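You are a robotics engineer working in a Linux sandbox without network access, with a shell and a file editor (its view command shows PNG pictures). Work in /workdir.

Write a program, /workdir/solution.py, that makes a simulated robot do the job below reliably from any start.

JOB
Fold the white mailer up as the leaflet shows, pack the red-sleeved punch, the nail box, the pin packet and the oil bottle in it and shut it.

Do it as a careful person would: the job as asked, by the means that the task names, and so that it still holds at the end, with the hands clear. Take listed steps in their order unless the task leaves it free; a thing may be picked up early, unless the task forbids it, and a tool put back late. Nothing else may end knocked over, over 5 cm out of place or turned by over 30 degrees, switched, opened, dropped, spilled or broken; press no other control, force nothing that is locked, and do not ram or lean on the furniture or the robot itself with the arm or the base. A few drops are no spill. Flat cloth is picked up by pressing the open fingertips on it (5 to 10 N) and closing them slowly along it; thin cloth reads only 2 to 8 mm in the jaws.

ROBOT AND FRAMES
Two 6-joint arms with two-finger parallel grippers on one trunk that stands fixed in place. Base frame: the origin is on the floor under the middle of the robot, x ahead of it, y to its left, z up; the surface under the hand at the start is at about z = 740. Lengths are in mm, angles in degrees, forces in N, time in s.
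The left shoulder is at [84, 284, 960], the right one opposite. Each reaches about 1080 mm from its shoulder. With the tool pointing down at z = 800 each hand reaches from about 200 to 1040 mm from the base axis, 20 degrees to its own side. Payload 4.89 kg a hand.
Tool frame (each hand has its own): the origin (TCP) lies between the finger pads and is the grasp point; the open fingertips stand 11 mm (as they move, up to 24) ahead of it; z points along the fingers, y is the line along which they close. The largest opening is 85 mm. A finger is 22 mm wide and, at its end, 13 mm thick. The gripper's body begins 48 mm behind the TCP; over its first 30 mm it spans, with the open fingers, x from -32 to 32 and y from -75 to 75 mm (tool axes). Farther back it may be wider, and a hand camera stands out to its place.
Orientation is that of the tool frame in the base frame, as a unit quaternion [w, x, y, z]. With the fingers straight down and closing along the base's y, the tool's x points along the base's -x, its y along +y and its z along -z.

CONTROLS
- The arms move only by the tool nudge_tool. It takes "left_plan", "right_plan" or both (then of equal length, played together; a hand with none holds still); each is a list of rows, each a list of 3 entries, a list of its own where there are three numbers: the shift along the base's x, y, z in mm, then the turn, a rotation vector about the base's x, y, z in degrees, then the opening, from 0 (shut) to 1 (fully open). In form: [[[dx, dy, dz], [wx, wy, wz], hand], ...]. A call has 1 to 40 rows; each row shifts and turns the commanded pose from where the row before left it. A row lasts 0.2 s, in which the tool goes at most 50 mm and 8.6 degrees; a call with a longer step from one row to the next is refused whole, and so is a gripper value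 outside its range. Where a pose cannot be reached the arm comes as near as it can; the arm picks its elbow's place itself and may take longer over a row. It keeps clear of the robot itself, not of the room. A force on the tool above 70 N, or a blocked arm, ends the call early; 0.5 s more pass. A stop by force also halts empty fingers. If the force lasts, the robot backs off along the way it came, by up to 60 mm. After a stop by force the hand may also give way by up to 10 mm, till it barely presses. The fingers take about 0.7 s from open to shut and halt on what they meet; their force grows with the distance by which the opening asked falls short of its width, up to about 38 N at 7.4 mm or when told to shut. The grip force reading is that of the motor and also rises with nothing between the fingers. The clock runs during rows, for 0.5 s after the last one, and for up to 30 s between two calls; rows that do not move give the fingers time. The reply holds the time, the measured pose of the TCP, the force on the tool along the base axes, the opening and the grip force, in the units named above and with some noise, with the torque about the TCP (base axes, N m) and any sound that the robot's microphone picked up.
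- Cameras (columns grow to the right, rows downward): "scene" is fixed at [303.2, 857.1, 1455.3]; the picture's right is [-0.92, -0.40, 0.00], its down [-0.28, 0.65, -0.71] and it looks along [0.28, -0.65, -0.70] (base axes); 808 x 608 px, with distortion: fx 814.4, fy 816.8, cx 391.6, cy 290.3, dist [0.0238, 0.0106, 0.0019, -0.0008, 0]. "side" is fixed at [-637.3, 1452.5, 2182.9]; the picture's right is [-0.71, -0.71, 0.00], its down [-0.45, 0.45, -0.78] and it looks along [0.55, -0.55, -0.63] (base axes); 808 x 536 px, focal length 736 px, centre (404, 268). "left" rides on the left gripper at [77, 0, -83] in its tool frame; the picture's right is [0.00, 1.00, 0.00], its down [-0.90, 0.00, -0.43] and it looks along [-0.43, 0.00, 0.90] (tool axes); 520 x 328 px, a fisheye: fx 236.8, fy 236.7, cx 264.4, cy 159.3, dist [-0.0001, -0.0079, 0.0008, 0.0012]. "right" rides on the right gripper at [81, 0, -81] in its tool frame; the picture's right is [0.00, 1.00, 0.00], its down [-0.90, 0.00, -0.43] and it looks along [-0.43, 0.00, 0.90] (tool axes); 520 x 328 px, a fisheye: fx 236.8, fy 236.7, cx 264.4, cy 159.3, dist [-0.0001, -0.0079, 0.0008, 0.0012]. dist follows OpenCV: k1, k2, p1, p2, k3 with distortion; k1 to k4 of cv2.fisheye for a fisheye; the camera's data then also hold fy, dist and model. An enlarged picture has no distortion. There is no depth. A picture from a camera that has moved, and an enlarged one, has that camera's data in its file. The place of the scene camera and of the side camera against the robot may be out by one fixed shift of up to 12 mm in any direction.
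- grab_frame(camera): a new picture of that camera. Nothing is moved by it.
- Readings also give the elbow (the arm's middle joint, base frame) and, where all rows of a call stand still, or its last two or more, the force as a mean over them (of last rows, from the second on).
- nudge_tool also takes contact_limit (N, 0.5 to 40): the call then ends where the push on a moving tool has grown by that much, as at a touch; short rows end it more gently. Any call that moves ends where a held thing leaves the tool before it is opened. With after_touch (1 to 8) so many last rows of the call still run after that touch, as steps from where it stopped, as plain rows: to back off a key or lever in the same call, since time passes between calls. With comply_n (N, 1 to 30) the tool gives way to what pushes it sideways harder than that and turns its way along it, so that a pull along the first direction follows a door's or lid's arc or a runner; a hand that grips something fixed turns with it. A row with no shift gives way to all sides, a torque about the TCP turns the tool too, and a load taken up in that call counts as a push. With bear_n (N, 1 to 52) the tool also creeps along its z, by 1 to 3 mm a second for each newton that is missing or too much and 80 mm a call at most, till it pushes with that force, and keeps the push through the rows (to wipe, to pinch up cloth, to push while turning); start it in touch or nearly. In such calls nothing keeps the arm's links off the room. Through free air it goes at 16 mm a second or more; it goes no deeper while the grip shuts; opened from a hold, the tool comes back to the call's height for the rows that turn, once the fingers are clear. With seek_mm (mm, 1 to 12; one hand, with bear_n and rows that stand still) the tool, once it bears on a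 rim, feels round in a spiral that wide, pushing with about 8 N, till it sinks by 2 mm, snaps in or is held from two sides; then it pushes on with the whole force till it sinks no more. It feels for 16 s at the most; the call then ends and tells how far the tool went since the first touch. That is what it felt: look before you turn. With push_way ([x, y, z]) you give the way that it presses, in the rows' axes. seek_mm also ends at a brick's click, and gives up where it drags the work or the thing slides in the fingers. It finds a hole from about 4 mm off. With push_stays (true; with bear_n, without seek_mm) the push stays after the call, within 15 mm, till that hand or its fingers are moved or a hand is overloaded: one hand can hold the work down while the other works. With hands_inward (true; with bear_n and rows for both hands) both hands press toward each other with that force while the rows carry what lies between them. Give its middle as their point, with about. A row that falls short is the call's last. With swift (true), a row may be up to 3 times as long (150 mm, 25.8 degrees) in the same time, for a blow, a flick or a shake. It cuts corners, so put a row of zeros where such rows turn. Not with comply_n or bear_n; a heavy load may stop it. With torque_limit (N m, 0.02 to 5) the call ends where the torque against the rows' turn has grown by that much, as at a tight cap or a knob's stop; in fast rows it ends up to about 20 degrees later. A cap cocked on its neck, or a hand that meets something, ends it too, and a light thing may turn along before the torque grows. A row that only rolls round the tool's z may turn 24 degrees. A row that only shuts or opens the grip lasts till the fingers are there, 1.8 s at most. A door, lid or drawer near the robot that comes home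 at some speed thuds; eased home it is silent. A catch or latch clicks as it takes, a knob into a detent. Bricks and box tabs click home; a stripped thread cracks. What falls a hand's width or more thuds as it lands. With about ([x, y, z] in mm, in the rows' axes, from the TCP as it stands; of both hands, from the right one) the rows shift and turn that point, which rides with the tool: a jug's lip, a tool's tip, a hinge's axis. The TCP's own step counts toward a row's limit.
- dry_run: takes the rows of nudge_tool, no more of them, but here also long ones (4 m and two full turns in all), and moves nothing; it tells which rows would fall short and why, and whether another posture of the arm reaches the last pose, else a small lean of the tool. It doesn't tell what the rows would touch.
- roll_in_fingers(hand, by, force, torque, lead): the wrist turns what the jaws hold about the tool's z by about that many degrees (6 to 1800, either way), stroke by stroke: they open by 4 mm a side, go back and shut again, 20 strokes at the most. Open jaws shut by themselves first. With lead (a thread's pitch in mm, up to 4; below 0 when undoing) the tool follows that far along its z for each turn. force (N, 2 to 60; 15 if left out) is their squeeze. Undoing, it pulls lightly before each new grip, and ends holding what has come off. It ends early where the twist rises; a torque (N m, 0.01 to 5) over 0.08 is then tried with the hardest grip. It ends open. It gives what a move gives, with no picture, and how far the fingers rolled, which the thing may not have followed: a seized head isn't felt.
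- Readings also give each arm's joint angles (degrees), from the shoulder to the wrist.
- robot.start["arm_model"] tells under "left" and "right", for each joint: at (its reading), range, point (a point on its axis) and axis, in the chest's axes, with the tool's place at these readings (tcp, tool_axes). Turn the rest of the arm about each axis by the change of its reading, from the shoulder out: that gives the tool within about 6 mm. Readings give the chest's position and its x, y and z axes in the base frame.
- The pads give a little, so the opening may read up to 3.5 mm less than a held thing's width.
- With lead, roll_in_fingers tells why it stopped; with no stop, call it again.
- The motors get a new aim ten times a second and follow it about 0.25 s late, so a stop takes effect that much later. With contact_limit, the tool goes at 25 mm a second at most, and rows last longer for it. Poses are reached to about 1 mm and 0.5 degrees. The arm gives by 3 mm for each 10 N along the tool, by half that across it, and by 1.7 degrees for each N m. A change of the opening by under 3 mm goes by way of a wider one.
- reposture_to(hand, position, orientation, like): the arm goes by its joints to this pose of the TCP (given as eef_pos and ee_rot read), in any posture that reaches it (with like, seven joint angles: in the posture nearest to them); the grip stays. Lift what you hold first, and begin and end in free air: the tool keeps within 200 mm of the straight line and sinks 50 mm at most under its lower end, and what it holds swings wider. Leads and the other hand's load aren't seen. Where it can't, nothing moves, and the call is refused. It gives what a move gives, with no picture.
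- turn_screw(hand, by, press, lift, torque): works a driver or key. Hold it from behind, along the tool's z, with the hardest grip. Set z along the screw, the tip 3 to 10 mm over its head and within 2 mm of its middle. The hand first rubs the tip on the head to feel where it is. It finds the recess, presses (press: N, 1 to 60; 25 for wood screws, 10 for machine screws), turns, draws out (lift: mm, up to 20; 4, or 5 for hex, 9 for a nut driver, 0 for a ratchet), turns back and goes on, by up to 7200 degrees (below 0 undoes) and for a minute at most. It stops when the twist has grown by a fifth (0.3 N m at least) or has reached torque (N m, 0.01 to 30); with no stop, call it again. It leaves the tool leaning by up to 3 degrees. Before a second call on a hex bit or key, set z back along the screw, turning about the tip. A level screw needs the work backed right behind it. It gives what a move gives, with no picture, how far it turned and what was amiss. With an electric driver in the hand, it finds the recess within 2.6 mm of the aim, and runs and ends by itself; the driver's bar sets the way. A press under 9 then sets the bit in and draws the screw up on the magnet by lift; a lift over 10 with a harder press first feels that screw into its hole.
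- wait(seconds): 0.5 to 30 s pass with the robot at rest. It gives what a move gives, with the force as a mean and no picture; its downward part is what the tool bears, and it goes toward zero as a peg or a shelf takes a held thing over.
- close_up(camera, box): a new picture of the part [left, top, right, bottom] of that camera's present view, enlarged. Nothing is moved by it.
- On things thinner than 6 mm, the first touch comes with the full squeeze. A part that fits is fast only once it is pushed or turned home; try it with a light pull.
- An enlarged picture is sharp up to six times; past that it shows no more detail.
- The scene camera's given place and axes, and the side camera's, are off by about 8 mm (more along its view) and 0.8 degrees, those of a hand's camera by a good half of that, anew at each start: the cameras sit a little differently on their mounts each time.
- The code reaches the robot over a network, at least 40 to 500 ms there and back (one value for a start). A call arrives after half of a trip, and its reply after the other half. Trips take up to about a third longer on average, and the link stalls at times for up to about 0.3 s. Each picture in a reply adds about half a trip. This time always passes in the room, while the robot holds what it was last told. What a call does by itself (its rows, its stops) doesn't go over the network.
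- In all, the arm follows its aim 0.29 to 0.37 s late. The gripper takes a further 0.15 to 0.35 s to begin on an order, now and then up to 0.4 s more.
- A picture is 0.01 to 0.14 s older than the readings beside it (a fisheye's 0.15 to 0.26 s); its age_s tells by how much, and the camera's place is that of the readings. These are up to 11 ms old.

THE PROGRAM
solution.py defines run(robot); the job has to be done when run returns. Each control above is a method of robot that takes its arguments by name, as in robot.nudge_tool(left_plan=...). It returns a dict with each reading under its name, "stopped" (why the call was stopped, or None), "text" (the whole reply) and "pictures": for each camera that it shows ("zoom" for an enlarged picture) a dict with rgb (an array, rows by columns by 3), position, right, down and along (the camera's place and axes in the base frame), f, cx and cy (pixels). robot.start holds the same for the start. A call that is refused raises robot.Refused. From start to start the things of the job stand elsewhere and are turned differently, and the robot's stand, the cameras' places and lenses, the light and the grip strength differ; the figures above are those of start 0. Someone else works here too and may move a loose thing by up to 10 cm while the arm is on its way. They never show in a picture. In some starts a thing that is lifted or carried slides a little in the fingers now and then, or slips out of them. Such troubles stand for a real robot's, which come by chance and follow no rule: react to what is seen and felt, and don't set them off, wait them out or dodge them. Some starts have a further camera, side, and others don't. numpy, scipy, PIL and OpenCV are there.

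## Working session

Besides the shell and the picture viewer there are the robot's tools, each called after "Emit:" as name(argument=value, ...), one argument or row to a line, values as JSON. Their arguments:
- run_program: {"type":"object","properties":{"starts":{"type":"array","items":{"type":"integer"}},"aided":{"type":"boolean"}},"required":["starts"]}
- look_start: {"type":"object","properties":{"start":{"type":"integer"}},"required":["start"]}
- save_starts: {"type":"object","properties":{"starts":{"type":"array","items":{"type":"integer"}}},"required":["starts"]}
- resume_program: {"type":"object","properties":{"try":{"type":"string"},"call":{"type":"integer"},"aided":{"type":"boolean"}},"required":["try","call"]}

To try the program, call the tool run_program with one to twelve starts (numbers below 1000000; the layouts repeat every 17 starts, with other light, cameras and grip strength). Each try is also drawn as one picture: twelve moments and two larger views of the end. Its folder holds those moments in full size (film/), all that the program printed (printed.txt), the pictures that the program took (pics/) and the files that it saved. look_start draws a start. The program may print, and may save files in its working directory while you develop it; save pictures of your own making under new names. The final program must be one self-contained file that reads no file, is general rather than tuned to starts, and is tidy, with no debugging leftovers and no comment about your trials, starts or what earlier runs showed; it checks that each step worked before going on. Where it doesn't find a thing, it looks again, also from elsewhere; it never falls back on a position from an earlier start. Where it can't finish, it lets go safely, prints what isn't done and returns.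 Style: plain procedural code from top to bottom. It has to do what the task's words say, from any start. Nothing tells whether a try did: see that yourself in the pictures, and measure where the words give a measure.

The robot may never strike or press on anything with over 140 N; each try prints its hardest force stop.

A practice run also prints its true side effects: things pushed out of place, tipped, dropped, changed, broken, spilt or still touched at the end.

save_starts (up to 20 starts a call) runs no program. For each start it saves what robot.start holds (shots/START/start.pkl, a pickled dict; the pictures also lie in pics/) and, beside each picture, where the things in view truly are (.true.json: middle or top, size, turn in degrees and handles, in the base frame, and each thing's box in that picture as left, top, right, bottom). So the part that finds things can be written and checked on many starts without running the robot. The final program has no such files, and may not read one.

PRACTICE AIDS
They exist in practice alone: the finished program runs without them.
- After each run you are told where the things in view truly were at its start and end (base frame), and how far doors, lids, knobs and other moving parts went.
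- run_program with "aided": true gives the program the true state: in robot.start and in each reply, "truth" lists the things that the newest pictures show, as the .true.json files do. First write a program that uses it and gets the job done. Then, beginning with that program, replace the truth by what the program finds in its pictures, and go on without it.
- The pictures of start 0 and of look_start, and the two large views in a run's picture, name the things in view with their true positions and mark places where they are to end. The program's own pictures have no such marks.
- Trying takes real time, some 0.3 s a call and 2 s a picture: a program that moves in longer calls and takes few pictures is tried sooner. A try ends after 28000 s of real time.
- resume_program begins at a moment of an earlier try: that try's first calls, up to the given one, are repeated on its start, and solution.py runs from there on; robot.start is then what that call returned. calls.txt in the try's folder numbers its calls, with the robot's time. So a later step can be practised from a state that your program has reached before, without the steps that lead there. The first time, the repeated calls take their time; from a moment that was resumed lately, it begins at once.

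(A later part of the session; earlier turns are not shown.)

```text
truly, parts that move: white mailer right back ear turns from 90 (shut) to 0 (open) degrees: 0 at the start, 0 to 0 on the way, 0 at the end; white mailer right outer wall turns from 90 (shut) to 0 (open) degrees: -0 at the start, -0 to -0 on the way, 0 at the end; white mailer right wall top turns from 90 (shut) to 0 (open) degrees: 0 at the start, 0 to 0 on the way, -0 at the end; white mailer right inner wall turns from 90 (shut) to 0 (open) degrees: 0 at the start, 0 to 0 on the way, 0 at the end; white mailer right lid wing turns from 90 (shut) to 0 (open) degrees: 0 at the start, 0 to 0 on the way, 0 at the end; white mailer back wall turns from 90 (shut) to 0 (open) degrees: -0 at the start, -0 to -0 on the way, 0 at the end; white mailer right front ear turns from 90 (shut) to 0 (open) degrees: -0 at the start, -0 to -0 on the way, -0 at the end; white mailer lid turns from 90 (shut) to 0 (open) degrees: -0 at the start, -0 to -0 on the way, 0 at the end
fetch: the left hand missed the nail box
The mailer is folded, packed and shut.

start 63: the program ran to its end; ended at 844 s after 274 calls; force stops 0; side effects: none; picture: runs/090_start63/film.png
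truly, at the start (base frame, mm): white mailer middle [706.0, -139.0, 741.0], turned 145.0 degrees; red-sleeved punch middle [604.0, -452.0, 762.0], turned -14.0 degrees; white mailer inside top [704.0, -142.0, 743.0], turned 145.0 degrees; nail box middle [468.0, 220.0, 751.0], turned 148.0 degrees; pin packet middle [640.0, 320.0, 749.0], turned -161.0 degrees; oil bottle middle [572.0, 220.0, 749.0], turned -25.0 degrees; white mailer lid middle [604.0, -284.0, 741.0], turned to -0.0 degrees (shut 90.0, open 0.0); white mailer back wall middle [655.0, -212.0, 741.0], turned to -0.0 degrees (shut 90.0, open 0.0); white mailer left lid wing middle [702.0, -354.0, 741.0], turned to 0.0 degrees (shut 90.0, open 0.0); white mailer tuck flap middle [556.0, -353.0, 741.0], turned to -0.0 degrees (shut 90.0, open 0.0); white mailer left back ear middle [763.0, -286.0, 741.0], turned to 0.0 degrees (shut 90.0, open 0.0); white mailer right lid wing middle [506.0, -216.0, 741.0], turned to 0.0 degrees (shut 90.0, open 0.0); punch rest middle [605.0, -451.0, 745.0], turned -14.0 degrees; leaflet middle [883.0, 281.0, 873.0], turned -90.0 degrees; white mailer right back ear middle [548.0, -136.0, 741.0], turned to 0.0 degrees (shut 90.0, open 0.0); white mailer left outer wall middle [820.0, -219.0, 741.0], turned to -0.0 degrees (shut 90.0, open 0.0)
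truly, at the end (base frame, mm): white mailer middle [597.0, -2.0, 741.0], turned -91.0 degrees; red-sleeved punch middle [559.0, -1.0, 759.0], turned 89.0 degrees; white mailer inside top [601.0, -3.0, 743.0], turned -91.0 degrees; nail box middle [614.0, 62.0, 754.0], turned 179.0 degrees; pin packet middle [620.0, 11.0, 752.0], turned 175.0 degrees; oil bottle middle [614.0, -45.0, 752.0], turned -2.0 degrees; white mailer left wall top middle [599.0, 103.0, 803.0], turned to 88.2 degrees (shut 90.0, open 0.0); white mailer right wall top middle [594.0, -108.0, 803.0], turned to 88.2 degrees (shut 90.0, open 0.0); white mailer left front ear middle [563.0, 104.0, 773.0], turned to 89.5 degrees (shut 90.0, open 0.0); white mailer left lid wing middle [599.0, 95.0, 778.0], turned to 89.0 degrees (shut 90.0, open 0.0); white mailer right front ear middle [558.0, -107.0, 773.0], turned to 89.5 degrees (shut 90.0, open 0.0); white mailer right lid wing middle [594.0, -100.0, 778.0], turned to 89.0 degrees (shut 90.0, open 0.0); white mailer left outer wall middle [599.0, 106.0, 772.0], turned to 89.5 degrees (shut 90.0, open 0.0); white mailer right outer wall middle [594.0, -111.0, 772.0], turned to 89.5 degrees (shut 90.0, open 0.0); white mailer left inner wall middle [599.0, 99.0, 773.0], turned to 91.1 degrees (shut 90.0, open 0.0); white mailer right inner wall middle [594.0, -104.0, 773.0], turned to 91.2 degrees (shut 90.0, open 0.0)
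truly, parts that move: white mailer lid turns from 90 (shut) to 0 (open) degrees: -0 at the start, -0 to -0 on the way, -0 at the end; white mailer back wall turns from 90 (shut) to 0 (open) degrees: -0 at the start, -0 to -0 on the way, 0 at the end; white mailer left lid wing turns from 90 (shut) to 0 (open) degrees: 0 at the start, 0 to 0 on the way, 0 at the end; white mailer tuck flap turns from 90 (shut) to 0 (open) degrees: -0 at the start, -0 to -0 on the way, -0 at the end; white mailer left back ear turns from 90 (shut) to 0 (open) degrees: 0 at the start, 0 to 0 on the way, 0 at the end; white mailer right lid wing turns from 90 (shut) to 0 (open) degrees: 0 at the start, 0 to 0 on the way, 0 at the end; white mailer right back ear turns from 90 (shut) to 0 (open) degrees: 0 at the start, 0 to 0 on the way, 0 at the end; white mailer left outer wall turns from 90 (shut) to 0 (open) degrees: -0 at the start, -0 to -0 on the way, -0 at the end
The mailer is folded, packed and shut.
```

```bash
cd /workdir; for d in runs/090*; do echo "$d $(grep -c 'heard: click' $d/log.txt) | $(grep ' look at' $d/log.txt | tail -1 | cut -c1-140)"; done; grep -h -B3 -A5 "lost its hold" runs/090_start5[89]/log.txt | cut -c1-150; grep -h "leant\|thud\|crack\|hardest" runs/090*/log.txt | cut -c1-140 | sort | uniq -c | sort -rn | head
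```

```text
runs/090_start51 2 | 282 951s look at 596,25 -91.1 err 0.8,1.0,-0.1 -0.1 li=81/91 tu=92/88 [0.91 0.8]
runs/090_start52 2 | 311 903s look at 592,32 -92.0 err -0.8,-0.9,-0.1 -0.0 li=82/91 tu=91/88 [0.92 0.8]
runs/090_start53 2 | 282 925s look at 595,30 -90.9 err 0.8,-0.3,-0.2 0.1 li=82/91 tu=92/88 lt=89/79 li=89/100 [0.96 0.8]
runs/090_start54 2 | 273 825s look at 592,34 -92.3 err 0.7,-0.8,-0.2 -0.3 li=82/91 tu=90/88 lt=89/80 li=89/100 [0.83 0.8]
runs/090_start55 2 | 274 845s look at 598,18 -91.4 err -0.3,0.9,-0.2 -0.4 li=82/91 tu=91/88 [0.90 0.8]
runs/090_start56 2 | 265 878s look at 600,33 -91.1 err 0.8,5.8,-0.2 -0.1 ba=98/91 li=80/91 tu=100/88 ri=89/95 [0.77 0.9]
runs/090_start57 2 | 266 791s look at 593,28 -92.3 err 0.7,-0.4,-0.3 -0.3 li=81/91 tu=92/88 [0.94 0.8]
runs/090_start58 2 | 334 1009s look at 591,29 -91.1 err 0.4,-0.4,-0.1 -0.1 li=81/91 tu=92/88 [0.95 0.8]
runs/090_start59 2 | 349 1000s look at 597,-11 -90.6 err -0.2,0.3,-0.0 -0.6 li=81/91 tu=92/88 [0.96 0.7]
runs/090_start60 2 | 278 849s look at 589,-21 -89.5 err -0.3,-1.5,-0.2 0.5 li=82/91 tu=91/88 [0.96 0.8]
runs/090_start62 2 | 296 908s look at 590,28 -90.9 err -0.2,-0.7,-0.1 0.1 li=82/91 tu=91/88 rt=88/95 [0.97 0.7]
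runs/090_start63 2 | 274 844s look at 597,-4 -91.7 err 1.9,-0.4,-0.2 -0.7 li=82/91 tu=91/88 [0.81 0.8]
52 117s shift nail box 475,330 60
54 130s   spot nail box 522,156 m1.8 h22 err 0.1,-1.8 1
58 142s    * carry_thing:1077 row 13 (left hand): the held thing left the tool; the commanded pose 
58 142s PRINT shift_thing: the left hand lost its hold
61 146s shift nail box 475,330 60
63 152s   spot nail box NONE
63 152s   spot nail box NONE
68 160s   spot nail box 479,321 m2.4 h22 err 2.4,0.1 0
75 175s shift pin packet 685,240 120
--
267 808s in tray nail box True -35,16,14 y-1.0 t0
269 813s   spot pin packet 716,255 m2.1 h18 err -0.5,-0.1 -1
273 822s    * carry_thing:1077 row 9 (left hand): the held thing left the tool; the commanded pose i
273 822s PRINT fetch: the left hand lost its hold
278 828s look at 587,-11 -90.5 err -0.6,-0.1,-0.5 -0.5  [0.96 0.7]
278 828s in tray pin packet False -265,128,9 y175.0 t0
280 832s   spot pin packet 719,253 m2.1 h18 err -2.1,-0.3 0
294 859s look at 588,-12 -90.5 err -0.5,0.6,-0.7 -0.5  [0.95 0.7]
294 859s in tray pin packet True -5,21,12 y-180.0 t0
296 864s   spot oil bottle 761,347 m2.9 h18 err 1.2,1.2 -1
300 874s    * carry_thing:1077 row 13 (left hand): the held thing left the tool; the commanded pose  heard: thud
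300 874s PRINT fetch: the left hand lost its hold
305 880s look at 588,-12 -90.4 err -0.1,0.7,-0.5 -0.4  [0.97 0.7]
305 880s in tray oil bottle False -263,65,9 y5.0 t0
307 885s   spot oil bottle NONE
307 885s   spot oil bottle NONE
310 889s   spot oil bottle NONE
      1 300 874s    * carry_thing:1077 row 13 (left hand): the held thing left the tool; the commanded pose  heard: thud
```

```bash
cd /workdir; for s in 53 54 57; do echo == $s; grep -h "click" runs/090_start$s/log.txt | cut -c1-160; grep -E "roll_side" runs/090_start$s/trace.txt | sed -E 's/ (fr|ba|li|tu|lfe|lbe|rfe|rbe|lw|rw)-?[0-9]+ / /g' | awk '/lo(8|9)/' | head -12 | tail -9 | cut -c1-210; done; grep -h "click" runs/090*/log.txt | sed -E 's/^[0-9]+ [0-9]+s +//' | sort | uniq -c
```

```text
== 53
167 584s    * bear:262  heard: click, click
185 644s    * bear:262  heard: click, click
163 roll_side:1003 |L -106,-1,22 w9.7 F-0,-1,-1 |r 105,26,26 w2.6 F-0,-1,7 M-1,3,3 y-91 t1 lbe90 lo90 lt70 rfe86 ro42
164 roll_side:1006 |L -105,-2,20 w9.7 F-2,-7,14 |r 105,26,25 w2.6 F-1,1,9 M-1,3,1 y-92 t0 lbe90 lo90 lt71 rfe86 ro42
165 roll_side:1008 |L -104,-1,71 w0.0 F0,0,-0 |r 105,26,26 w2.6 F-0,0,8 M-1,3,2 y-92 t0 lbe90 lo90 lt71 rfe86 ro42
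168 roll_side:1012 |L -102,-2,83 w0.0 F1,-1,0 |r 104,26,26 w2.6 F2,-2,7 M-1,3,2 y-92 t0 lbe90 lo90 lt80 rfe86 ro42
177 roll_side:993 |l -105,0,18 w9.1 F0,-2,21 |R 171,-0,63 w38.3 F1,-0,0 M-0,0,2 y-92 t0 lbe90 lo90 lt81 rfe86 ro63
178 roll_side:995 |l -105,0,18 w9.1 F0,-2,18 |R 121,0,69 w38.3 F0,0,4 M-0,0,1 y-92 t0 lbe90 lo90 lt81 rfe89 ro84 rt74 ri9
180 roll_side:999 |l -106,1,17 w9.1 F-0,0,17 |R 90,1,38 w56.8 F-0,1,1 M-0,0,1 y-92 t0 lbe90 lo90 lt81 rfe91 ro89 rt89 ri34
181 roll_side:1000 |l -106,1,17 w9.1 F-1,-1,18 |R 99,1,14 w29.9 F-1,1,2 M-0,0,1 y-92 t0 lbe90 lo90 lt81 rfe90 ro89 rt90 ri71
182 roll_side:1003 |l -106,1,17 w9.1 F1,-1,19 |R 106,0,19 w9.3 F-4,-0,-1 M1,0,4 y-92 t1 lbe90 lo90 lt81 rfe90 ro90 rt70 ri110
== 54
169 546s    * bear:262  heard: click, click
187 599s    * bear:262  heard: click, click
165 roll_side:1003 |L -108,1,21 w9.7 F3,-1,-2 |r 104,26,25 w2.9 F-1,0,8 M-2,4,5 y-91 t2 lbe90 lo90 lt71 rfe85 ro41
166 roll_side:1006 |L -108,0,17 w9.7 F-1,-4,10 |r 104,25,24 w3.3 F-2,1,8 M-2,4,2 y-91 t1 lbe90 lo90 lt71 rfe85 ro41
167 roll_side:1008 |L -104,1,69 w0.1 F-1,0,1 |r 104,25,24 w2.7 F-2,1,8 M-2,5,2 y-92 t0 lbe90 lo90 lt72 rfe85 ro41
170 roll_side:1012 |L -103,-2,82 w0.1 F0,0,-0 |r 104,25,24 w2.5 F-1,-2,8 M-2,5,2 y-92 t0 lbe90 lo90 lt81 rfe85 ro41
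179 roll_side:993 |l -105,0,17 w9.5 F-0,-4,22 |R 170,0,65 w37.9 F-0,1,-1 M1,1,2 y-92 t0 lbe90 lo90 lt81 rfe85 ro63
180 roll_side:995 |l -105,1,17 w9.5 F-1,-1,18 |R 122,0,69 w38.5 F-1,-1,4 M1,1,1 y-92 t0 lbe90 lo90 lt81 rfe88 ro84 rt75 ri8
182 roll_side:999 |l -105,1,17 w9.5 F0,-2,19 |R 88,0,37 w55.7 F0,1,3 M1,1,1 y-92 t0 lbe90 lo90 lt81 rfe90 ro90 rt90 ri32
183 roll_side:1000 |l -105,1,16 w9.5 F1,-1,18 |R 99,0,13 w29.8 F-1,-1,0 M1,1,1 y-92 t0 lbe90 lo90 lt81 rfe90 ro90 rt90 ri72
184 roll_side:1003 |l -104,1,16 w9.5 F0,-1,19 |R 107,-1,19 w9.3 F-3,-0,-3 M2,1,4 y-92 t1 lbe90 lo90 lt81 rfe90 ro90 rt71 ri109
== 57
150 492s    * bear:262  heard: click, click
169 548s    * bear:262  heard: click, click
147 roll_side:1003 |L -106,-2,22 w9.2 F-1,0,-1 |r 103,25,25 w3.2 F0,-1,8 M-1,2,4 y-90 t1 lbe90 lo90 lt70 rfe85 ro42
148 roll_side:1006 |L -106,0,17 w9.2 F-3,-2,5 |r 103,25,25 w3.2 F-2,0,7 M-1,3,1 y-91 t0 lbe90 lo90 lt71 rfe85 ro42
149 roll_side:1008 |L -103,-1,70 w0.0 F-0,1,1 |r 103,25,24 w3.2 F-2,-0,8 M-1,3,2 y-91 t0 lbe90 lo90 lt77 rfe85 ro42
152 roll_side:1012 |L -103,-1,82 w0.0 F-0,-1,0 |r 103,24,24 w3.2 F-0,0,8 M-1,3,2 y-91 t0 lo90 lt89 rfe85 ro42
161 roll_side:993 |l -105,-1,18 w9.4 F-2,-5,20 |R 172,1,65 w38.3 F0,0,-0 M0,-1,2 y-91 t0 lbe90 lo90 lt89 rfe86 ro64
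162 roll_side:995 |l -105,-0,18 w9.4 F-1,-6,20 |R 121,-0,68 w38.6 F-0,2,4 M0,-1,1 y-91 t0 lbe90 lo90 lt89 rfe89 ro84 rt80 ri8
164 roll_side:999 |l -105,1,18 w9.4 F0,-5,20 |R 89,-1,36 w56.7 F0,-0,2 M0,-1,1 y-91 t0 lbe90 lo90 lt89 rfe90 ro90 rt99 ri22
165 roll_side:1000 |l -105,1,18 w9.4 F0,-3,19 |R 100,-1,15 w30.5 F-3,0,5 M1,-1,1 y-91 t0 lbe90 lo90 lt89 rfe90 ro90 rt99 ri60
166 roll_side:1003 |l -103,1,18 w9.4 F1,-2,19 |R 108,-1,19 w8.9 F-0,1,-1 M1,0,3 y-91 t1 lbe90 lo90 lt89 rfe90 ro90 rt71 ri109
     19 * bear:262  heard: click, click
      1 * roll_side:1003  heard: click, click
      4 * roll_side:1008  heard: click, click
```

```bash
cd /workdir; ls; wc -l src/*; cat mk2
```

```text
__pycache__
e
lg
lib.py
mk
mk2
pics
runs
shots
sm
solution.py
src
src_073
src_085
src_086
src_087
src_090
start0
tools
tr
v
   69 src/a_base.py
  249 src/b_arms.py
  357 src/c_see.py
   94 src/d_look.py
  144 src/dev.py
  257 src/e_fold.py
  120 src/f_pack.py
   96 src/g_shut.py
  372 src/h_plan.py
  100 src/i_run.py
 1858 total
#!/bin/bash
cd /workdir; cat src/[a-i]_*.py "$@" > solution.py; python3 -m py_compile solution.py; wc -l solution.py
```

```bash
cd /workdir; cat src/a_base.py src/b_arms.py
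```

```text
"""Fold the white mailer, pack the four things in it and shut it.

Lengths are in mm and angles in degrees. The mailer's own frame has its origin on the table under
the middle of its floor, u along the front wall to the right, v toward the lid and z up.
"""
import re
from types import SimpleNamespace

import cv2
import numpy as np
from scipy.spatial.transform import Rotation

HANDS = ('left', 'right')
TABLE = 740.0
CARD = 3.0
FULL = 85.0
UP = np.array([0.0, 0.0, 1.0])
FEET = {'left': np.array([60.0, 420.0, 960.0]), 'right': np.array([60.0, -420.0, 960.0])}

now = SimpleNamespace()


class Trouble(Exception):
    """A step that could not be done."""


# ---------------------------------------------------------------- geometry

def vec(*values):
    return np.array(values, float)


def unit(v):
    v = np.asarray(v, float)
    return v / np.linalg.norm(v, axis=-1, keepdims=True)


def sin(angle):
    return np.sin(np.radians(angle))


def cos(angle):
    return np.cos(np.radians(angle))


def wrap(angle):
    return (angle + 180) % 360 - 180


def heading(v):
    return np.degrees(np.arctan2(v[1], v[0]))


def flat(angle):
    return vec(cos(angle), sin(angle), 0)


def turn(axis, angle):
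    return spin(unit(axis) * np.radians(angle))


def spin(rotvec):
    return Rotation.from_rotvec(rotvec).as_matrix()


def grid(*axes):
    return np.stack(np.meshgrid(*axes, indexing='ij'), -1).reshape(-1, len(axes)).astype(float)


# ---------------------------------------------------------------- tool poses
# A waypoint is (place, axes, opening, least number of rows); None keeps what was before.

def pointing(camera_way, z=(0, 0, -1)):
    """Tool axes with the fingers along z and the camera on the given side."""
    z = unit(z)
    x = unit(camera_way - z * (z @ camera_way))
    return np.stack([x, np.cross(z, x), z], 1)


def leaning(angle, toward, camera_way=None):
    """Tool axes that lean from the upright toward one side."""
    toward = unit(toward)
    return pointing(toward if camera_way is None else camera_way, -toward * sin(angle) - UP * cos(angle))


def rolled(angle):
    """Upright tool axes; at zero the camera is on the robot's side."""
    return pointing(-flat(angle))


UPRIGHT = pointing((0, -1, 0))


def finger_reach(opening):
    """How far the fingertips stand ahead of the TCP."""
    return np.sqrt(57.2 ** 2 - (opening / 2 - 5.7) ** 2) - 32.8


def tip_at(point, axes, opening, rows=1):
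    return point - axes[:, 2] * finger_reach(opening), axes, opening, rows


def at(point, axes, opening=0, x=0, y=0, rows=1):
    """The fingertips' point (x, y) at a point of the mailer's frame, mirrored to the side at work."""
    to_base = now.axes * (now.side, 1, 1)
    point = now.origin + to_base @ (point - x * axes[:, 0] - y * axes[:, 1])
    return tip_at(point, pointing(to_base @ axes[:, 0], to_base @ axes[:, 2]), opening, rows)


def stay(rows, opening=None):
    return None, None, opening, rows


def shifted(hand, by, rows=1):
    return now.aim[hand][0] + by, None, None, rows


def within_reach(hand, place, axes):
    """The place, drawn toward the arm's foot as far as the arm needs."""
    places = place + np.outer(np.arange(0, 200, 10), unit((FEET[hand] - place) * (1, 1, 0)))
    strains = posture(hand, places, axes)[0]
    return places[np.argmax(strains < strains.min() + 1)] if np.linalg.norm(place - FEET[hand]) > 600 else place


def over(hand, waypoint, height):
    """The way to a waypoint that keeps this height over the table until it is above it."""
    start, end = (within_reach(hand, vec(*place[:2], max(place[2], TABLE + height)), axes)
                  for place, axes, *_ in (now.aim[hand], waypoint))
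    return [(start, None, None, 1), (end, waypoint[1], waypoint[2], 1), waypoint]


def set_frame(place, yaw):
    now.origin, now.axes = vec(place[0], place[1], TABLE), turn(UP, yaw)


def work_on(side):
    """Choose the right (1) or left (-1) side. Returns the hand that holds and the hand that folds."""
    now.side = side
    return HANDS[::side]


# ---------------------------------------------------------------- arms

def posture(hand, place, axes):
    """How far past its easy range the arm is at these poses, its last joint's angle, and its wrist's parts."""
    side = 1 if hand == 'left' else -1
    z = axes[..., 2]
    wrist = place - 242 * z
    out = wrist - FEET[hand]
    bearing = np.arctan2(out[..., 1], out[..., 0])
    bearing += side * np.arcsin(134 / np.maximum(np.hypot(out[..., 0], out[..., 1]), 134))
    normal = np.stack([-np.sin(bearing), np.cos(bearing), 0 * bearing], -1)
    link = unit(np.cross(z, normal) + 1e-9)
    span = np.linalg.norm(out - 100 * link + 134 * side * normal, axis=-1)
    roll = np.degrees(np.arctan2((np.cross(link, axes[..., 0]) * z).sum(-1), -(link * axes[..., 0]).sum(-1)))
    strain = np.maximum.reduce([span - 795, 225 - span, 3 * (abs(roll) - 160), 0 * span])
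    return strain, roll, np.stack([wrist, wrist - 100 * link, wrist - 100 * link + 134 * side * normal], -2)


def measured(hand):
    w, x, y, z = now.reply[hand + '_ee_rot']
    return vec(*now.reply[hand + '_eef_pos']), Rotation.from_quat([x, y, z, w]).as_matrix()


def force(hand):
    return vec(*now.reply[hand + '_contact_force'])


def width(hand):
    return now.reply[hand + '_width']


def resync(hand, share=1.0):
    """Bring the kept aim in line with the measured pose, less what the arm gives under its load."""
    (place, axes), push, (aim_place, aim_axes, opening) = measured(hand), force(hand), now.aim[hand]
    if np.linalg.norm(push) > 2.5:
        place = place - 0.15 * push - 0.15 * (push @ axes[:, 2]) * axes[:, 2]
    off = Rotation.from_matrix(axes @ aim_axes.T).as_rotvec()
    now.aim[hand] = aim_place + share * (place - aim_place), spin(share * off) @ aim_axes, opening


def lean_and_roll(axes):
    across = np.cross(-UP, axes[:, 2])
    lean = unit(across + 1e-12) * np.arctan2(np.linalg.norm(across), -axes[2, 2])
    return lean, heading(-spin(-lean) @ axes[:, 0])


def interpolate(hand, way, step, swing):
    """One pose for each row along the waypoints. The tool rolls the way that its last joint allows."""
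    (place, axes, opening), poses = now.aim[hand], []
    for waypoint in way:
        goal, goal_axes, goal_opening = (old if new is None else new for old, new in zip((place, axes, opening), waypoint))
        (lean, roll), (goal_lean, goal_roll) = lean_and_roll(axes), lean_and_roll(goal_axes)
        joint = posture(hand, goal, goal_axes)[1] - posture(hand, place, axes)[1]
        roll_by = joint + wrap(goal_roll - roll - joint)
        count = int(max(waypoint[3], np.ceil(np.linalg.norm(goal - place) / step), np.ceil(abs(roll_by) / swing)))
        while True:
            parts = np.linspace(0, 1, count + 1)
            turns = [spin(lean + (goal_lean - lean) * t) @ rolled(roll + roll_by * t) for t in parts]
            if Rotation.from_matrix([b @ a.T for a, b in zip(turns, turns[1:])]).magnitude().max() <= np.radians(swing):
                break
            count += 1
        poses += [(place + (goal - place) * t, r, opening + (goal_opening - opening) * t) for t, r in zip(parts[1:], turns[1:])]
        place, axes, opening = goal, goal_axes, goal_opening
    return poses


def rows_for(hand, poses):
    return [[(b[0] - a[0]).tolist(), Rotation.from_matrix(b[1] @ a[1].T).as_rotvec(degrees=True).tolist(),
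             float(np.clip(b[2] / FULL, 0, 1))] for a, b in zip([now.aim[hand]] + poses, poses)]


def move(ways, step=45, swing=8, **options):
    """Take each hand along its waypoints. Tells whether a touch that was asked for ended the move."""
    plans = {hand: interpolate(hand, way, step, swing) for hand, way in ways.items()}
    if now.rehearsal is not None:
        for hand, plan in plans.items():
            now.rehearsal[hand] += plan
            now.aim[hand] = plan[-1]
        return False
    while any(plans.values()):
        count = min(40, max(map(len, plans.values())))
        for hand, plan in plans.items():
            plan += [(plan or [now.aim[hand]])[-1]] * (count - len(plan))
        try:
            now.reply = now.robot.nudge_tool(**{hand + '_plan': rows_for(hand, plan[:count])
                                                for hand, plan in plans.items()}, **options)
        except now.robot.Refused as refusal:
            raise Trouble(f'a move was refused: {refusal}')
        text, stopped = now.reply['text'], now.reply['stopped'] or ''
        row = re.search(r'row (\d+)', stopped)
        count = int(np.clip(int(row.group(1)), 1, count)) if row else count
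        now.clicks += text.count('click')
        for hand, plan in plans.items():
            now.aim[hand] = plan[count - 1]
            if stopped or 'bear_n' in options or 'out of reach' in text:
                resync(hand)
            elif np.linalg.norm(force(hand)) < 2.5:
                resync(hand, 0.3)
            plan[:count] = interpolate(hand, [plan[count - 1] + (1,)], step, swing) if stopped else []
        for hand, least in list(now.held.items()):
            if width(hand) < least:
                del now.held[hand]
                raise Trouble(f'the {hand} hand lost its hold')
        if 'out of reach' in text:
            raise Trouble('a pose was out of reach')
        if 'as was asked' in stopped:
            return True
        if stopped and 'held thing' not in stopped:
            raise Trouble(stopped)
    return False


def feel_along(hand, way, limit=12):
    """Go slowly along a way that should be free."""
    if move({hand: way}, contact_limit=limit):
        raise Trouble(f'the {hand} hand met something in its way')


def bear(hand, newtons, way=(stay(6),)):
    """Press down with this force, and go on pressing until the hand is moved again."""
    move({hand: way}, bear_n=newtons, push_stays=True, push_way=[0, 0, -1])


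def press_at(hand, waypoint, newtons):
    """Come down gently on what lies at the waypoint and press on it."""
    if move({hand: [waypoint]}, contact_limit=5) and now.aim[hand][0][2] > waypoint[0][2] + 10:
        raise Trouble(f'the {hand} hand met something too high up')
    bear(hand, newtons)


def check_width(hand, least, most, what):
    if now.rehearsal is None and not least <= width(hand) <= most:
        raise Trouble(f'the {hand} hand missed {what}')


def check_hold(hand, least, most, what):
    """Make sure that the jaws have shut on a thing this wide, and watch the hold from now on."""
    check_width(hand, least, most, what)
    if now.rehearsal is None:
        now.held[hand] = least


def let_go(hand, opening, lift=110):
    now.held.pop(hand, None)
    move({hand: [shifted(hand, 3 * UP), stay(3, opening), shifted(hand, lift * UP, 3)]})


def park(hand):
    move({hand: over(hand, (vec(430, 500 if hand == 'left' else -500, 1060), rolled(0), FULL, 1), 320)})


def withdraw():
    """Put down what is held, open a little and draw the hands back the way that their fingers point, a free one first."""
    for hand in sorted(HANDS, key=lambda hand: hand in now.held):
        if now.aim[hand][0][2] > TABLE + 280 and hand not in now.held:
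            continue
        try:
            if now.held.pop(hand, None) and force(hand)[2] < 3:
                move({hand: [shifted(hand, (TABLE + 5 - now.aim[hand][0][2]) * UP)]}, contact_limit=5)
            back = -50 * now.aim[hand][1][:, 2]
            move({hand: [shifted(hand, 2 * UP), stay(3, min(FULL, width(hand) + 10)), shifted(hand, back, 5),
                         shifted(hand, back + 60 * UP, 3)]})
        except Trouble as trouble:
            print(f'withdraw: {trouble}')


def attempt(step, *arguments):
    """Do a step and tell whether it ran to its end. If not, the hands are drawn clear."""
    try:
        step(*arguments)
        return True
    except Trouble as trouble:
        print(f'{step.__name__}: {trouble}')
        withdraw()
        return False
```

```bash
cd /workdir; cat src/c_see.py
```

```text
# ---------------------------------------------------------------- pictures

def prepare(hand, picture):
    """A hand camera's picture with its colours taken relative to the table's wood."""
    rgb = picture['rgb'].astype(np.float32) + 3
    warmth, bright = np.log(rgb[..., 0] / rgb[..., 2]), rgb[..., 0] > 50
    usual = np.log(now.wood[hand][0] / now.wood[hand][2]) if hand in now.wood else np.percentile(warmth[bright], 80)
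    warm = bright & (abs(warmth - usual) < 0.15)
    if warm.sum() > 8000 or hand not in now.wood:
        now.wood[hand] = np.median(rgb[warm], 0)
    rgb /= now.wood[hand]
    r, g, b = np.moveaxis(np.log(cv2.GaussianBlur(rgb, (0, 0), 0.7)), -1, 0)
    cool, green = b - r, g - (r + b) / 2
    return SimpleNamespace(
        hand=hand, lens=picture, slip=np.zeros(6), tint=rgb[..., 2] - rgb[..., 0],
        lit=np.maximum(r, b) > -0.7,
        wood=(abs(cool) < 0.17) & (abs(green) < 0.1) & (r > -0.9),
        grey=(cool > 0.17) & (cool < 0.6) & (abs(green) < 0.09) & (b > -0.45),
        card=(cool > 0.24) & (cool < 0.6) & (abs(green) < 0.09) & (b > -0.1),
        white=(cool > 0.24) & (cool < 0.6) & (abs(green) < 0.09) & (b > 0.4),
        red=(cool < -0.4) & (green < -0.35),
        yellow=(cool < -0.35) & (green > 0.12) & (r > -0.3),
        blue=(cool > 0.66) & (b > 0.1) & (green > -0.1),
        green=(green > 0.2) & (cool > -0.1) & (cool < 0.8) & (g > -1.2))


def camera(view):
    """The camera's place and axes, corrected for how it sits on its mount."""
    lens = view.lens
    axes = np.stack([lens['right'], lens['down'], lens['along']], 1)
    error = now.mount[view.hand] + view.slip
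    return lens['position'] + axes @ error[:3], axes @ spin(error[3:])


def bend(lens, angle):
    k, square = lens['dist'], angle * angle
    return angle * (1 + square * (k[0] + square * (k[1] + square * (k[2] + square * k[3]))))


def project(view, points):
    place, axes = camera(view)
    lens, d = view.lens, (points - place) @ axes
    r = np.hypot(d[..., 0], d[..., 1]) + 1e-9
    scale = bend(lens, np.minimum(np.arctan2(r, d[..., 2]), 1.5)) / r
    return d[..., :2] * scale[..., None] * (lens['f'], lens['fy']) + (lens['cx'], lens['cy'])


def back_project(view, pixels, z):
    """Where the rays through these pixels meet the level z."""
    place, axes = camera(view)
    lens = view.lens
    d = (pixels - (lens['cx'], lens['cy'])) / (lens['f'], lens['fy'])
    r = np.linalg.norm(d, axis=1, keepdims=True) + 1e-9
    angle = 2 * r - bend(lens, r)
    rays = np.hstack([d / r * np.sin(angle), np.cos(angle)]) @ axes.T
    return place + rays * (z - place[2]) / np.minimum(rays[:, 2:], -0.05)


def lookup(image, pixels):
    """The image's values at the nearest pixels; zero outside it."""
    x, y = np.moveaxis(np.rint(pixels).astype(int), -1, 0)
    inside = (x >= 0) & (x < image.shape[1]) & (y >= 0) & (y < image.shape[0])
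    return image[np.where(inside, y, 0), np.where(inside, x, 0)] * inside


# ---------------------------------------------------------------- the mailer's model

def cut_panels():
    """Each panel of the flat blank: its parent, a point on its crease, its way out and its outline."""
    def across(half):
        return half + [(-u, v) for u, v in half[::-1]]

    def along(half):
        return half + [(u, -v) for u, v in half[::-1]]

    corner = [(72 + 20 * cos(a), 268 + 20 * sin(a)) for a in range(0, 91, 30)]
    ear = [(104.8, 61), (158.8, 61), (158.8, 101), (135, 115.3), (104.8, 117.2)]
    wing = [(96.8, 122), (112, 126.3), (125.3, 137), (140.6, 156.8), (148, 170), (148, 209), (96.8, 227.5)]
    inner = [(175.9, 56), (233.4, 53), (233.4, 42), (235.4, 40), (235.4, 20), (233.4, 18)]
    panels = {
        'floor': (None, (0, 0), 0, across([(108.3, -59), (108.3, 59)])),
        'front': ('floor', (0, -59), -90, across([(5, -110), (10.5, -119.2), (104.8, -119.2), (104.8, -59)])),
        'back': ('floor', (0, 59), 90, across([(104.8, 59), (104.8, 120)])),
        'lid': ('back', (0, 120), 90, across([(96.8, 120), (96.8, 235)])),
        'tuck': ('lid', (0, 235), 90, across([(92, 235)] + corner))}
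    for s, name in ((1, 'right '), (-1, 'left ')):
        for part, parent, u, outline in (
                ('front ear', 'front', 104.8, [(u, -v) for u, v in ear]),
                ('back ear', 'back', 104.8, ear),
                ('wing', 'lid', 96.8, wing),
                ('outer', 'floor', 108.3, along([(108.3, 60.3), (169.1, 60.3)])),
                ('top', name + 'outer', 169.1, along([(169.1, 58), (175.9, 58)])),
                ('inner', name + 'top', 175.9, along(inner))):
            panels[name + part] = (parent, (s * u, 0), 90 - 90 * s, [(s * a, b) for a, b in outline])
    return panels


PANELS = cut_panels()
CREASES = list(PANELS)[1:]


def rim(outline):
    """Points along an outline, on both faces of the card, with the outline's direction there."""
    points, ways = [], []
    for a, b in zip(np.array(outline, float), np.roll(outline, -1, 0)):
        count = int(np.ceil(np.linalg.norm(b - a) / 7))
        points += [a + (b - a) * i / count for i in range(count)]
        ways += [unit(b - a) * (i > 0) for i in range(count)]
    return (np.vstack([np.c_[points, np.full(len(points), z)] for z in (0, CARD)]),
            np.vstack([np.c_[ways, np.zeros(len(ways))]] * 2))


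RIMS = {name: rim(panel[3]) for name, panel in PANELS.items()}


def pose_mailer(box):
    """The rim points of the folded mailer in the base frame, and each crease's place, axis and panels."""
    frames, creases, points, ways, owners = {None: (box.axes, box.origin)}, {}, [], [], []
    for name, (parent, at, way, _) in PANELS.items():
        axes, origin = frames[parent]
        at, axis = vec(*at, CARD / 2), flat(way - 90)
        fold = turn(axis, box.folds.get(name, 0))
        frames[name] = axes @ fold, origin + axes @ (at - fold @ at)
        creases[name] = origin + axes @ at, axes @ axis, []
        above = name
        while above:
            creases[above][2].append(name)
            above = PANELS[above][0]
        points.append(RIMS[name][0] @ frames[name][0].T + frames[name][1])
        ways.append(RIMS[name][1] @ frames[name][0].T)
        owners += [name] * len(points[-1])
    return np.vstack(points), np.vstack(ways), np.array(owners), creases


def silhouette(view, points, owners, zoom=1):
    mask = np.zeros(np.multiply(view.wood.shape, zoom), np.uint8)
    pixels = np.rint(((project(view, points) + 0.5) * zoom - 0.5) * 16).astype(np.int32)
    for name in PANELS:
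        for face in np.split(pixels[owners == name], 2):
            cv2.fillPoly(mask, [face], 1, shift=4)
    return cv2.morphologyEx(mask, cv2.MORPH_CLOSE, np.ones((4 * zoom + 1,) * 2, np.uint8))


def outline_in(view, points, ways, owners):
    """The rim points on the mailer's outline in this view: their numbers, pixels, outward normals,
    and how far the outline shifts outward for each mm that they move."""
    mask = silhouette(view, points, owners, 3)
    pixels = project(view, points)
    along = project(view, points + ways) - pixels
    normals = unit(along[:, ::-1] * (1, -1) + 1e-9)
    ahead, behind = (lookup(mask, (pixels + d * normals) * 3 + 1) for d in (0.8, -0.8))
    normals *= np.where(ahead, -1, 1)[:, None]
    keep = np.flatnonzero((ahead != behind) & (np.linalg.norm(along, axis=1) > 0.1))
    pixels, normals = pixels[keep], normals[keep]
    gains = np.stack([((project(view, points[keep] + e) - pixels) * normals).sum(1) for e in np.eye(3)], 1)
    return keep, pixels, normals, gains


def edge_offsets(view, pixels, normals, span):
    """How far along each normal the card gives way to wood, and whether it does so within the span."""
    steps = np.arange(-span - 3, span + 3.1, 0.5)
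    line = (pixels[:, None] + steps[:, None] * normals[:, None]).astype(np.float32)
    tint = cv2.remap(view.tint, line[..., 0], line[..., 1], cv2.INTER_LINEAR)
    drop = cv2.GaussianBlur(tint[:, :-4] - tint[:, 4:], (7, 1), 1.2)[:, 3:-3]
    valid = lookup(view.card, line[:, 1:-11]) & lookup(view.wood, line[:, 11:-1])
    best = np.argmax(drop[:, 1:-1] * valid * np.exp(-(steps[6:-6] / span) ** 2 / 4), 1)
    before, at, after = (drop[np.arange(len(best)), best + i] for i in range(3))
    offsets = steps[6:-6][best] + np.clip((before - after) / np.minimum(before - 2 * at + after, -1e-6) / 4, -0.5, 0.5)
    return offsets, valid[np.arange(len(best)), best] & (at > 0.08)


def search_mailer(views, box, reach, swing, step):
    """Move the model to where, within this reach and swing, its outline best parts card from wood."""
    points, ways, owners, _ = pose_mailer(box)
    shifts = grid(np.arange(-reach, reach + 1, step), np.arange(-reach, reach + 1, step), [0])
    yaws = np.arange(-swing, swing + 0.1, step / 3)
    scores = np.zeros((len(yaws), len(shifts)))
    for view in views:
        keep, _, _, gains = outline_in(view, points, ways, owners)
        few = slice(None, None, len(keep) // 70 + 1)
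        edge, out = points[keep[few]] - box.origin, unit(gains[few] * (1, 1, 0)) * step
        for i, yaw in enumerate(yaws):
            inner, outer = (project(view, (edge + d) @ turn(UP, yaw).T + box.origin + shifts[:, None])
                            for d in (-out, out))
            card, wood = lookup(view.card, inner), lookup(view.wood, outer)
            scores[i] += (card & wood).sum(1) - lookup(view.wood, inner).sum(1)
    i, j = np.unravel_index(scores.argmax(), scores.shape)
    box.origin, box.axes = box.origin + shifts[j], turn(UP, yaws[i]) @ box.axes


def search_folds(views, box, expected):
    """Turn each of these creases, and the next one with it, to where the model covers most card and least wood.

    A crease leaves its expected angle only as far as the pictures speak for that.
    """
    def worth_of(view):
        height, breadth = view.wood.shape
        behind = back_project(view, grid(range(height), range(breadth))[:, ::-1], TABLE)
        over_table = now.inland[cells(behind)].reshape(height, breadth) > 10
        return (view.white | view.grey & over_table) * 1.2 - view.wood * 0.8 - 0.2

    worths, names = [worth_of(view) for view in views], list(expected)
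    box.folds = {**expected, **box.folds}

    def score(folds):
        points, _, owners, _ = pose_mailer(SimpleNamespace(origin=box.origin, axes=box.axes, folds=folds))
        return (sum((silhouette(view, points, owners) * worth).sum() for view, worth in zip(views, worths))
                - 3 * sum(abs(folds[name] - expected[name]) for name in names))

    for name in names:
        options = [{**box.folds, name: angle, child: next_angle} for child in names if PANELS[child][0] == name
                   for angle, next_angle in grid(range(0, 91, 15), range(0, 91, 15))]
        box.folds = max([box.folds] + options, key=score)
    for name in names * 2:
        box.folds = max([box.folds] + [{**box.folds, name: angle} for angle in (expected[name], *range(0, 100, 8))], key=score)


def fit_mailer(views, box, loose, rise=0.5, learn=False):
    """Fit the model's pose and its loose creases (name: how unsure) to its outline in the views.

    rise tells how far its floor may be off the table. With learn, the cameras' mounts are fitted too.
    Returns the share of the outline that is seen where it should be, and how unsure the pose stays.
    """
    first, count = dict(box.folds), 6 + len(loose)
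    mount = [3, 3, 3, 0.005, 0.005, 0.005]
    unsure = np.concatenate([[50, 50, rise, rise / 130, rise / 130, 0.5], np.radians(list(loose.values())),
                             np.multiply(mount * 2, 1 if learn else 1e-4)]
                            + [np.multiply(mount, 0.25 if now.calibrated or learn else 1)] * len(views))
    for span in (10, 8, 6, 4, 3, 2, 2, 2):
        points, ways, owners, creases = pose_mailer(box)
        state = np.concatenate([[0, 0, box.origin[2] - TABLE, -box.axes[1, 2], box.axes[0, 2], 0],
                                [np.radians(box.folds.get(n, 0) - first.get(n, 0)) for n in loose]]
                               + [now.mount[hand] * learn for hand in HANDS] + [view.slip for view in views])
        matrix, pull, hits, shown = np.diag(unsure ** -2.0), -state / unsure ** 2, 0, 1
        for k, view in enumerate(views):
            keep, pixels, normals, gains = outline_in(view, points, ways, owners)
            if not len(keep):
                continue
            offsets, found = edge_offsets(view, pixels, normals, span)
            at, (place, axes) = points[keep], camera(view)
            slopes = np.zeros((len(keep), len(unsure)))
            slopes[:, :6] = np.c_[gains, np.cross(at - box.origin, gains)]
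            for j, name in enumerate(loose):
                pivot, axis, moved = creases[name]
                slopes[:, 6 + j] = np.cross(at - pivot, gains) @ axis * np.isin(owners[keep], moved)
            for block in (HANDS.index(view.hand), 2 + k):
                slopes[:, count + 6 * block:][:, :6] = -np.c_[gains @ axes, np.cross(at - place, gains) @ axes]
            weights = found / (1 + (offsets / (span / 4)) ** 2) / (span / 2.5) ** 2
            matrix += slopes.T @ (slopes * weights[:, None])
            pull += slopes.T @ (offsets * weights)
            hits += (found & (abs(offsets) < 1.2)).sum()
            inner, outer = pixels - 3 * normals, pixels + 3 * normals
            shown += (lookup(view.wood, inner) | lookup(view.card, inner) & lookup(view.wood, outer) | found).sum()
        change = np.linalg.solve(matrix, pull)
        box.origin, box.axes = box.origin + change[:3], spin(change[3:6]) @ box.axes
        for name, angle in zip(loose, np.degrees(change[6:count])):
            box.folds[name] = box.folds.get(name, 0) + angle
        for held, part in zip([now.mount[hand] for hand in HANDS] + [view.slip for view in views],
                              change[count:].reshape(-1, 6)):
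            held += part
    spread = np.sqrt(np.diag(np.linalg.inv(matrix)))
    return hits / shown, max(spread[0], spread[1], spread[5] * 100)


# ---------------------------------------------------------------- the things to pack

THINGS = {
    'punch': ('red', (60, 32, 32)),
    'nail box': ('yellow', (70, 42, 22)),
    'pin packet': ('blue', (55, 36, 18)),
    'oil bottle': ('white', (50, 31, 18))}


def blobs(mask, least):
    """The outlines of a mask's patches."""
    mask = cv2.morphologyEx(mask.astype(np.uint8), cv2.MORPH_CLOSE, np.ones((3, 3), np.uint8))
    outlines = cv2.findContours(mask, cv2.RETR_EXTERNAL, cv2.CHAIN_APPROX_NONE)[0]
    return [outline[:, 0].astype(float) for outline in outlines if len(outline) >= least]


def match_block(view, outline, size, level, rounded):
    """Fit a block of this size, lying on any face at this level, to an outline in the picture."""
    ways, yaws, best = np.arange(0, 180, 7.5), np.arange(180.0), None
    rays = np.stack([cos(ways), sin(ways)])
    for order in ((0, 1, 2), (0, 2, 1), (1, 2, 0))[:1 if rounded else 3]:
        length, width, height = (size[i] for i in order)
        points = back_project(view, outline, TABLE + level + height / 2)
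        low, high = (points[:, :2] @ rays).min(0), (points[:, :2] @ rays).max(0)
        sight = points.mean(0) - camera(view)[0]
        ends, sides = length * abs(cos(ways - yaws[:, None])), width * abs(sin(ways - yaws[:, None]))
        slant = abs(sight[:2] @ rays / sight[2]) * height
        misses = high - low - ends - (np.hypot(sides, slant) if rounded else sides + slant)
        misfits = np.hypot(misses.std(1), 0.4 * misses.mean(1)) + 1.5 * (height > size[2])
        if best is None or misfits.min() < best.misfit:
            centre = vec(*np.linalg.lstsq(rays.T, (low + high) / 2, rcond=None)[0], points[0, 2])
            best = SimpleNamespace(centre=centre, way=flat(yaws[misfits.argmin()]), misfit=misfits.min(),
                                   size=(length, width, height), distance=np.linalg.norm(sight))
    return best


def spot_thing(name, views, near=None):
    """The best match for a thing on the table in these views, or None. Its way points to the shaft or the nozzle."""
    colour, size = THINGS[name]
    found = []
    for view in views:
        mask, nozzles = getattr(view, colour), None
        if name == 'oil bottle':
            points, _, owners, _ = pose_mailer(now.box)
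            mask = mask & (cv2.dilate(silhouette(view, points, owners), np.ones((5, 5), np.uint8)) == 0)
            nozzles = [back_project(view, outline, TABLE + 9).mean(0) for outline in blobs(view.green, 3)]
        for outline in blobs(mask, 16):
            thing = match_block(view, outline, size, 6 * (name == 'punch'), name == 'punch')
            if name == 'punch':
                ends = [lookup(view.wood, project(view, thing.centre + np.outer(s * np.arange(45, 95, 3), thing.way)))
                        for s in (1, -1)]
                thing.way *= 1 if ends[0].sum() < ends[1].sum() else -1
            if nozzles is not None:
                own = [n - thing.centre for n in nozzles if np.linalg.norm(n - thing.centre) < 48]
                if not own:
                    continue
                thing.way *= 1 if own[0] @ thing.way > 0 else -1
            x, y, _ = thing.centre
            if thing.misfit < 6 and (x > 320 and abs(y) < 610 if near is None else np.linalg.norm(thing.centre - near) < 160):
                found.append(thing)
    for thing in found:
        thing.witnesses = sum(np.linalg.norm(other.centre - thing.centre) < 9 for other in found)
    return min((thing for thing in found if near is not None or thing.witnesses > 1), default=None,
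               key=lambda thing: thing.misfit + thing.distance / 150 - thing.witnesses)


# ---------------------------------------------------------------- the leaflet's stand

LEAFLET_WIDTH, LEAFLET_LEAN = 420, 27.5


def spot_leaflet(view):
    """The leaflet's front right corner and its ways back, left and up its board; None if too little of it is seen."""
    def outline(out):
        return np.vstack([grid([-out], range(10, LEAFLET_WIDTH, 25), [0]) if out > 0 else
                          grid([0], range(10, LEAFLET_WIDTH, 25), [0]) - out * slope]
                         + [np.outer(range(10, 130, 12), slope) + (0, y, 0) for y in (-out, LEAFLET_WIDTH + out)])

    corner, yaw, slope = vec(780, 200, TABLE), 0, vec(sin(LEAFLET_LEAN), 0, cos(LEAFLET_LEAN))
    for step, count in ((12, 15), (3, 5)):
        steps = step * np.arange(-count, count + 1)
        corners, yaws = corner + grid(steps, steps, [0]), yaw + step * np.arange(-5, 6) / 4
        scores = np.zeros((len(yaws), len(corners)))
        for i, angle in enumerate(yaws):
            inner, outer = (project(view, corners[:, None] + outline(out) @ turn(UP, angle).T) for out in (-step - 2, step + 2))
            scores[i] = (lookup(view.grey, inner) & lookup(view.wood, outer)).mean(1) - lookup(view.wood, inner).mean(1)
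        i, j = np.unravel_index(scores.argmax(), scores.shape)
        corner, yaw = corners[j], yaws[i]
    if scores.max() < 0.45:
        return None
    return SimpleNamespace(corner=corner, back=flat(yaw), left=flat(yaw + 90), slope=turn(UP, yaw) @ slope)
```

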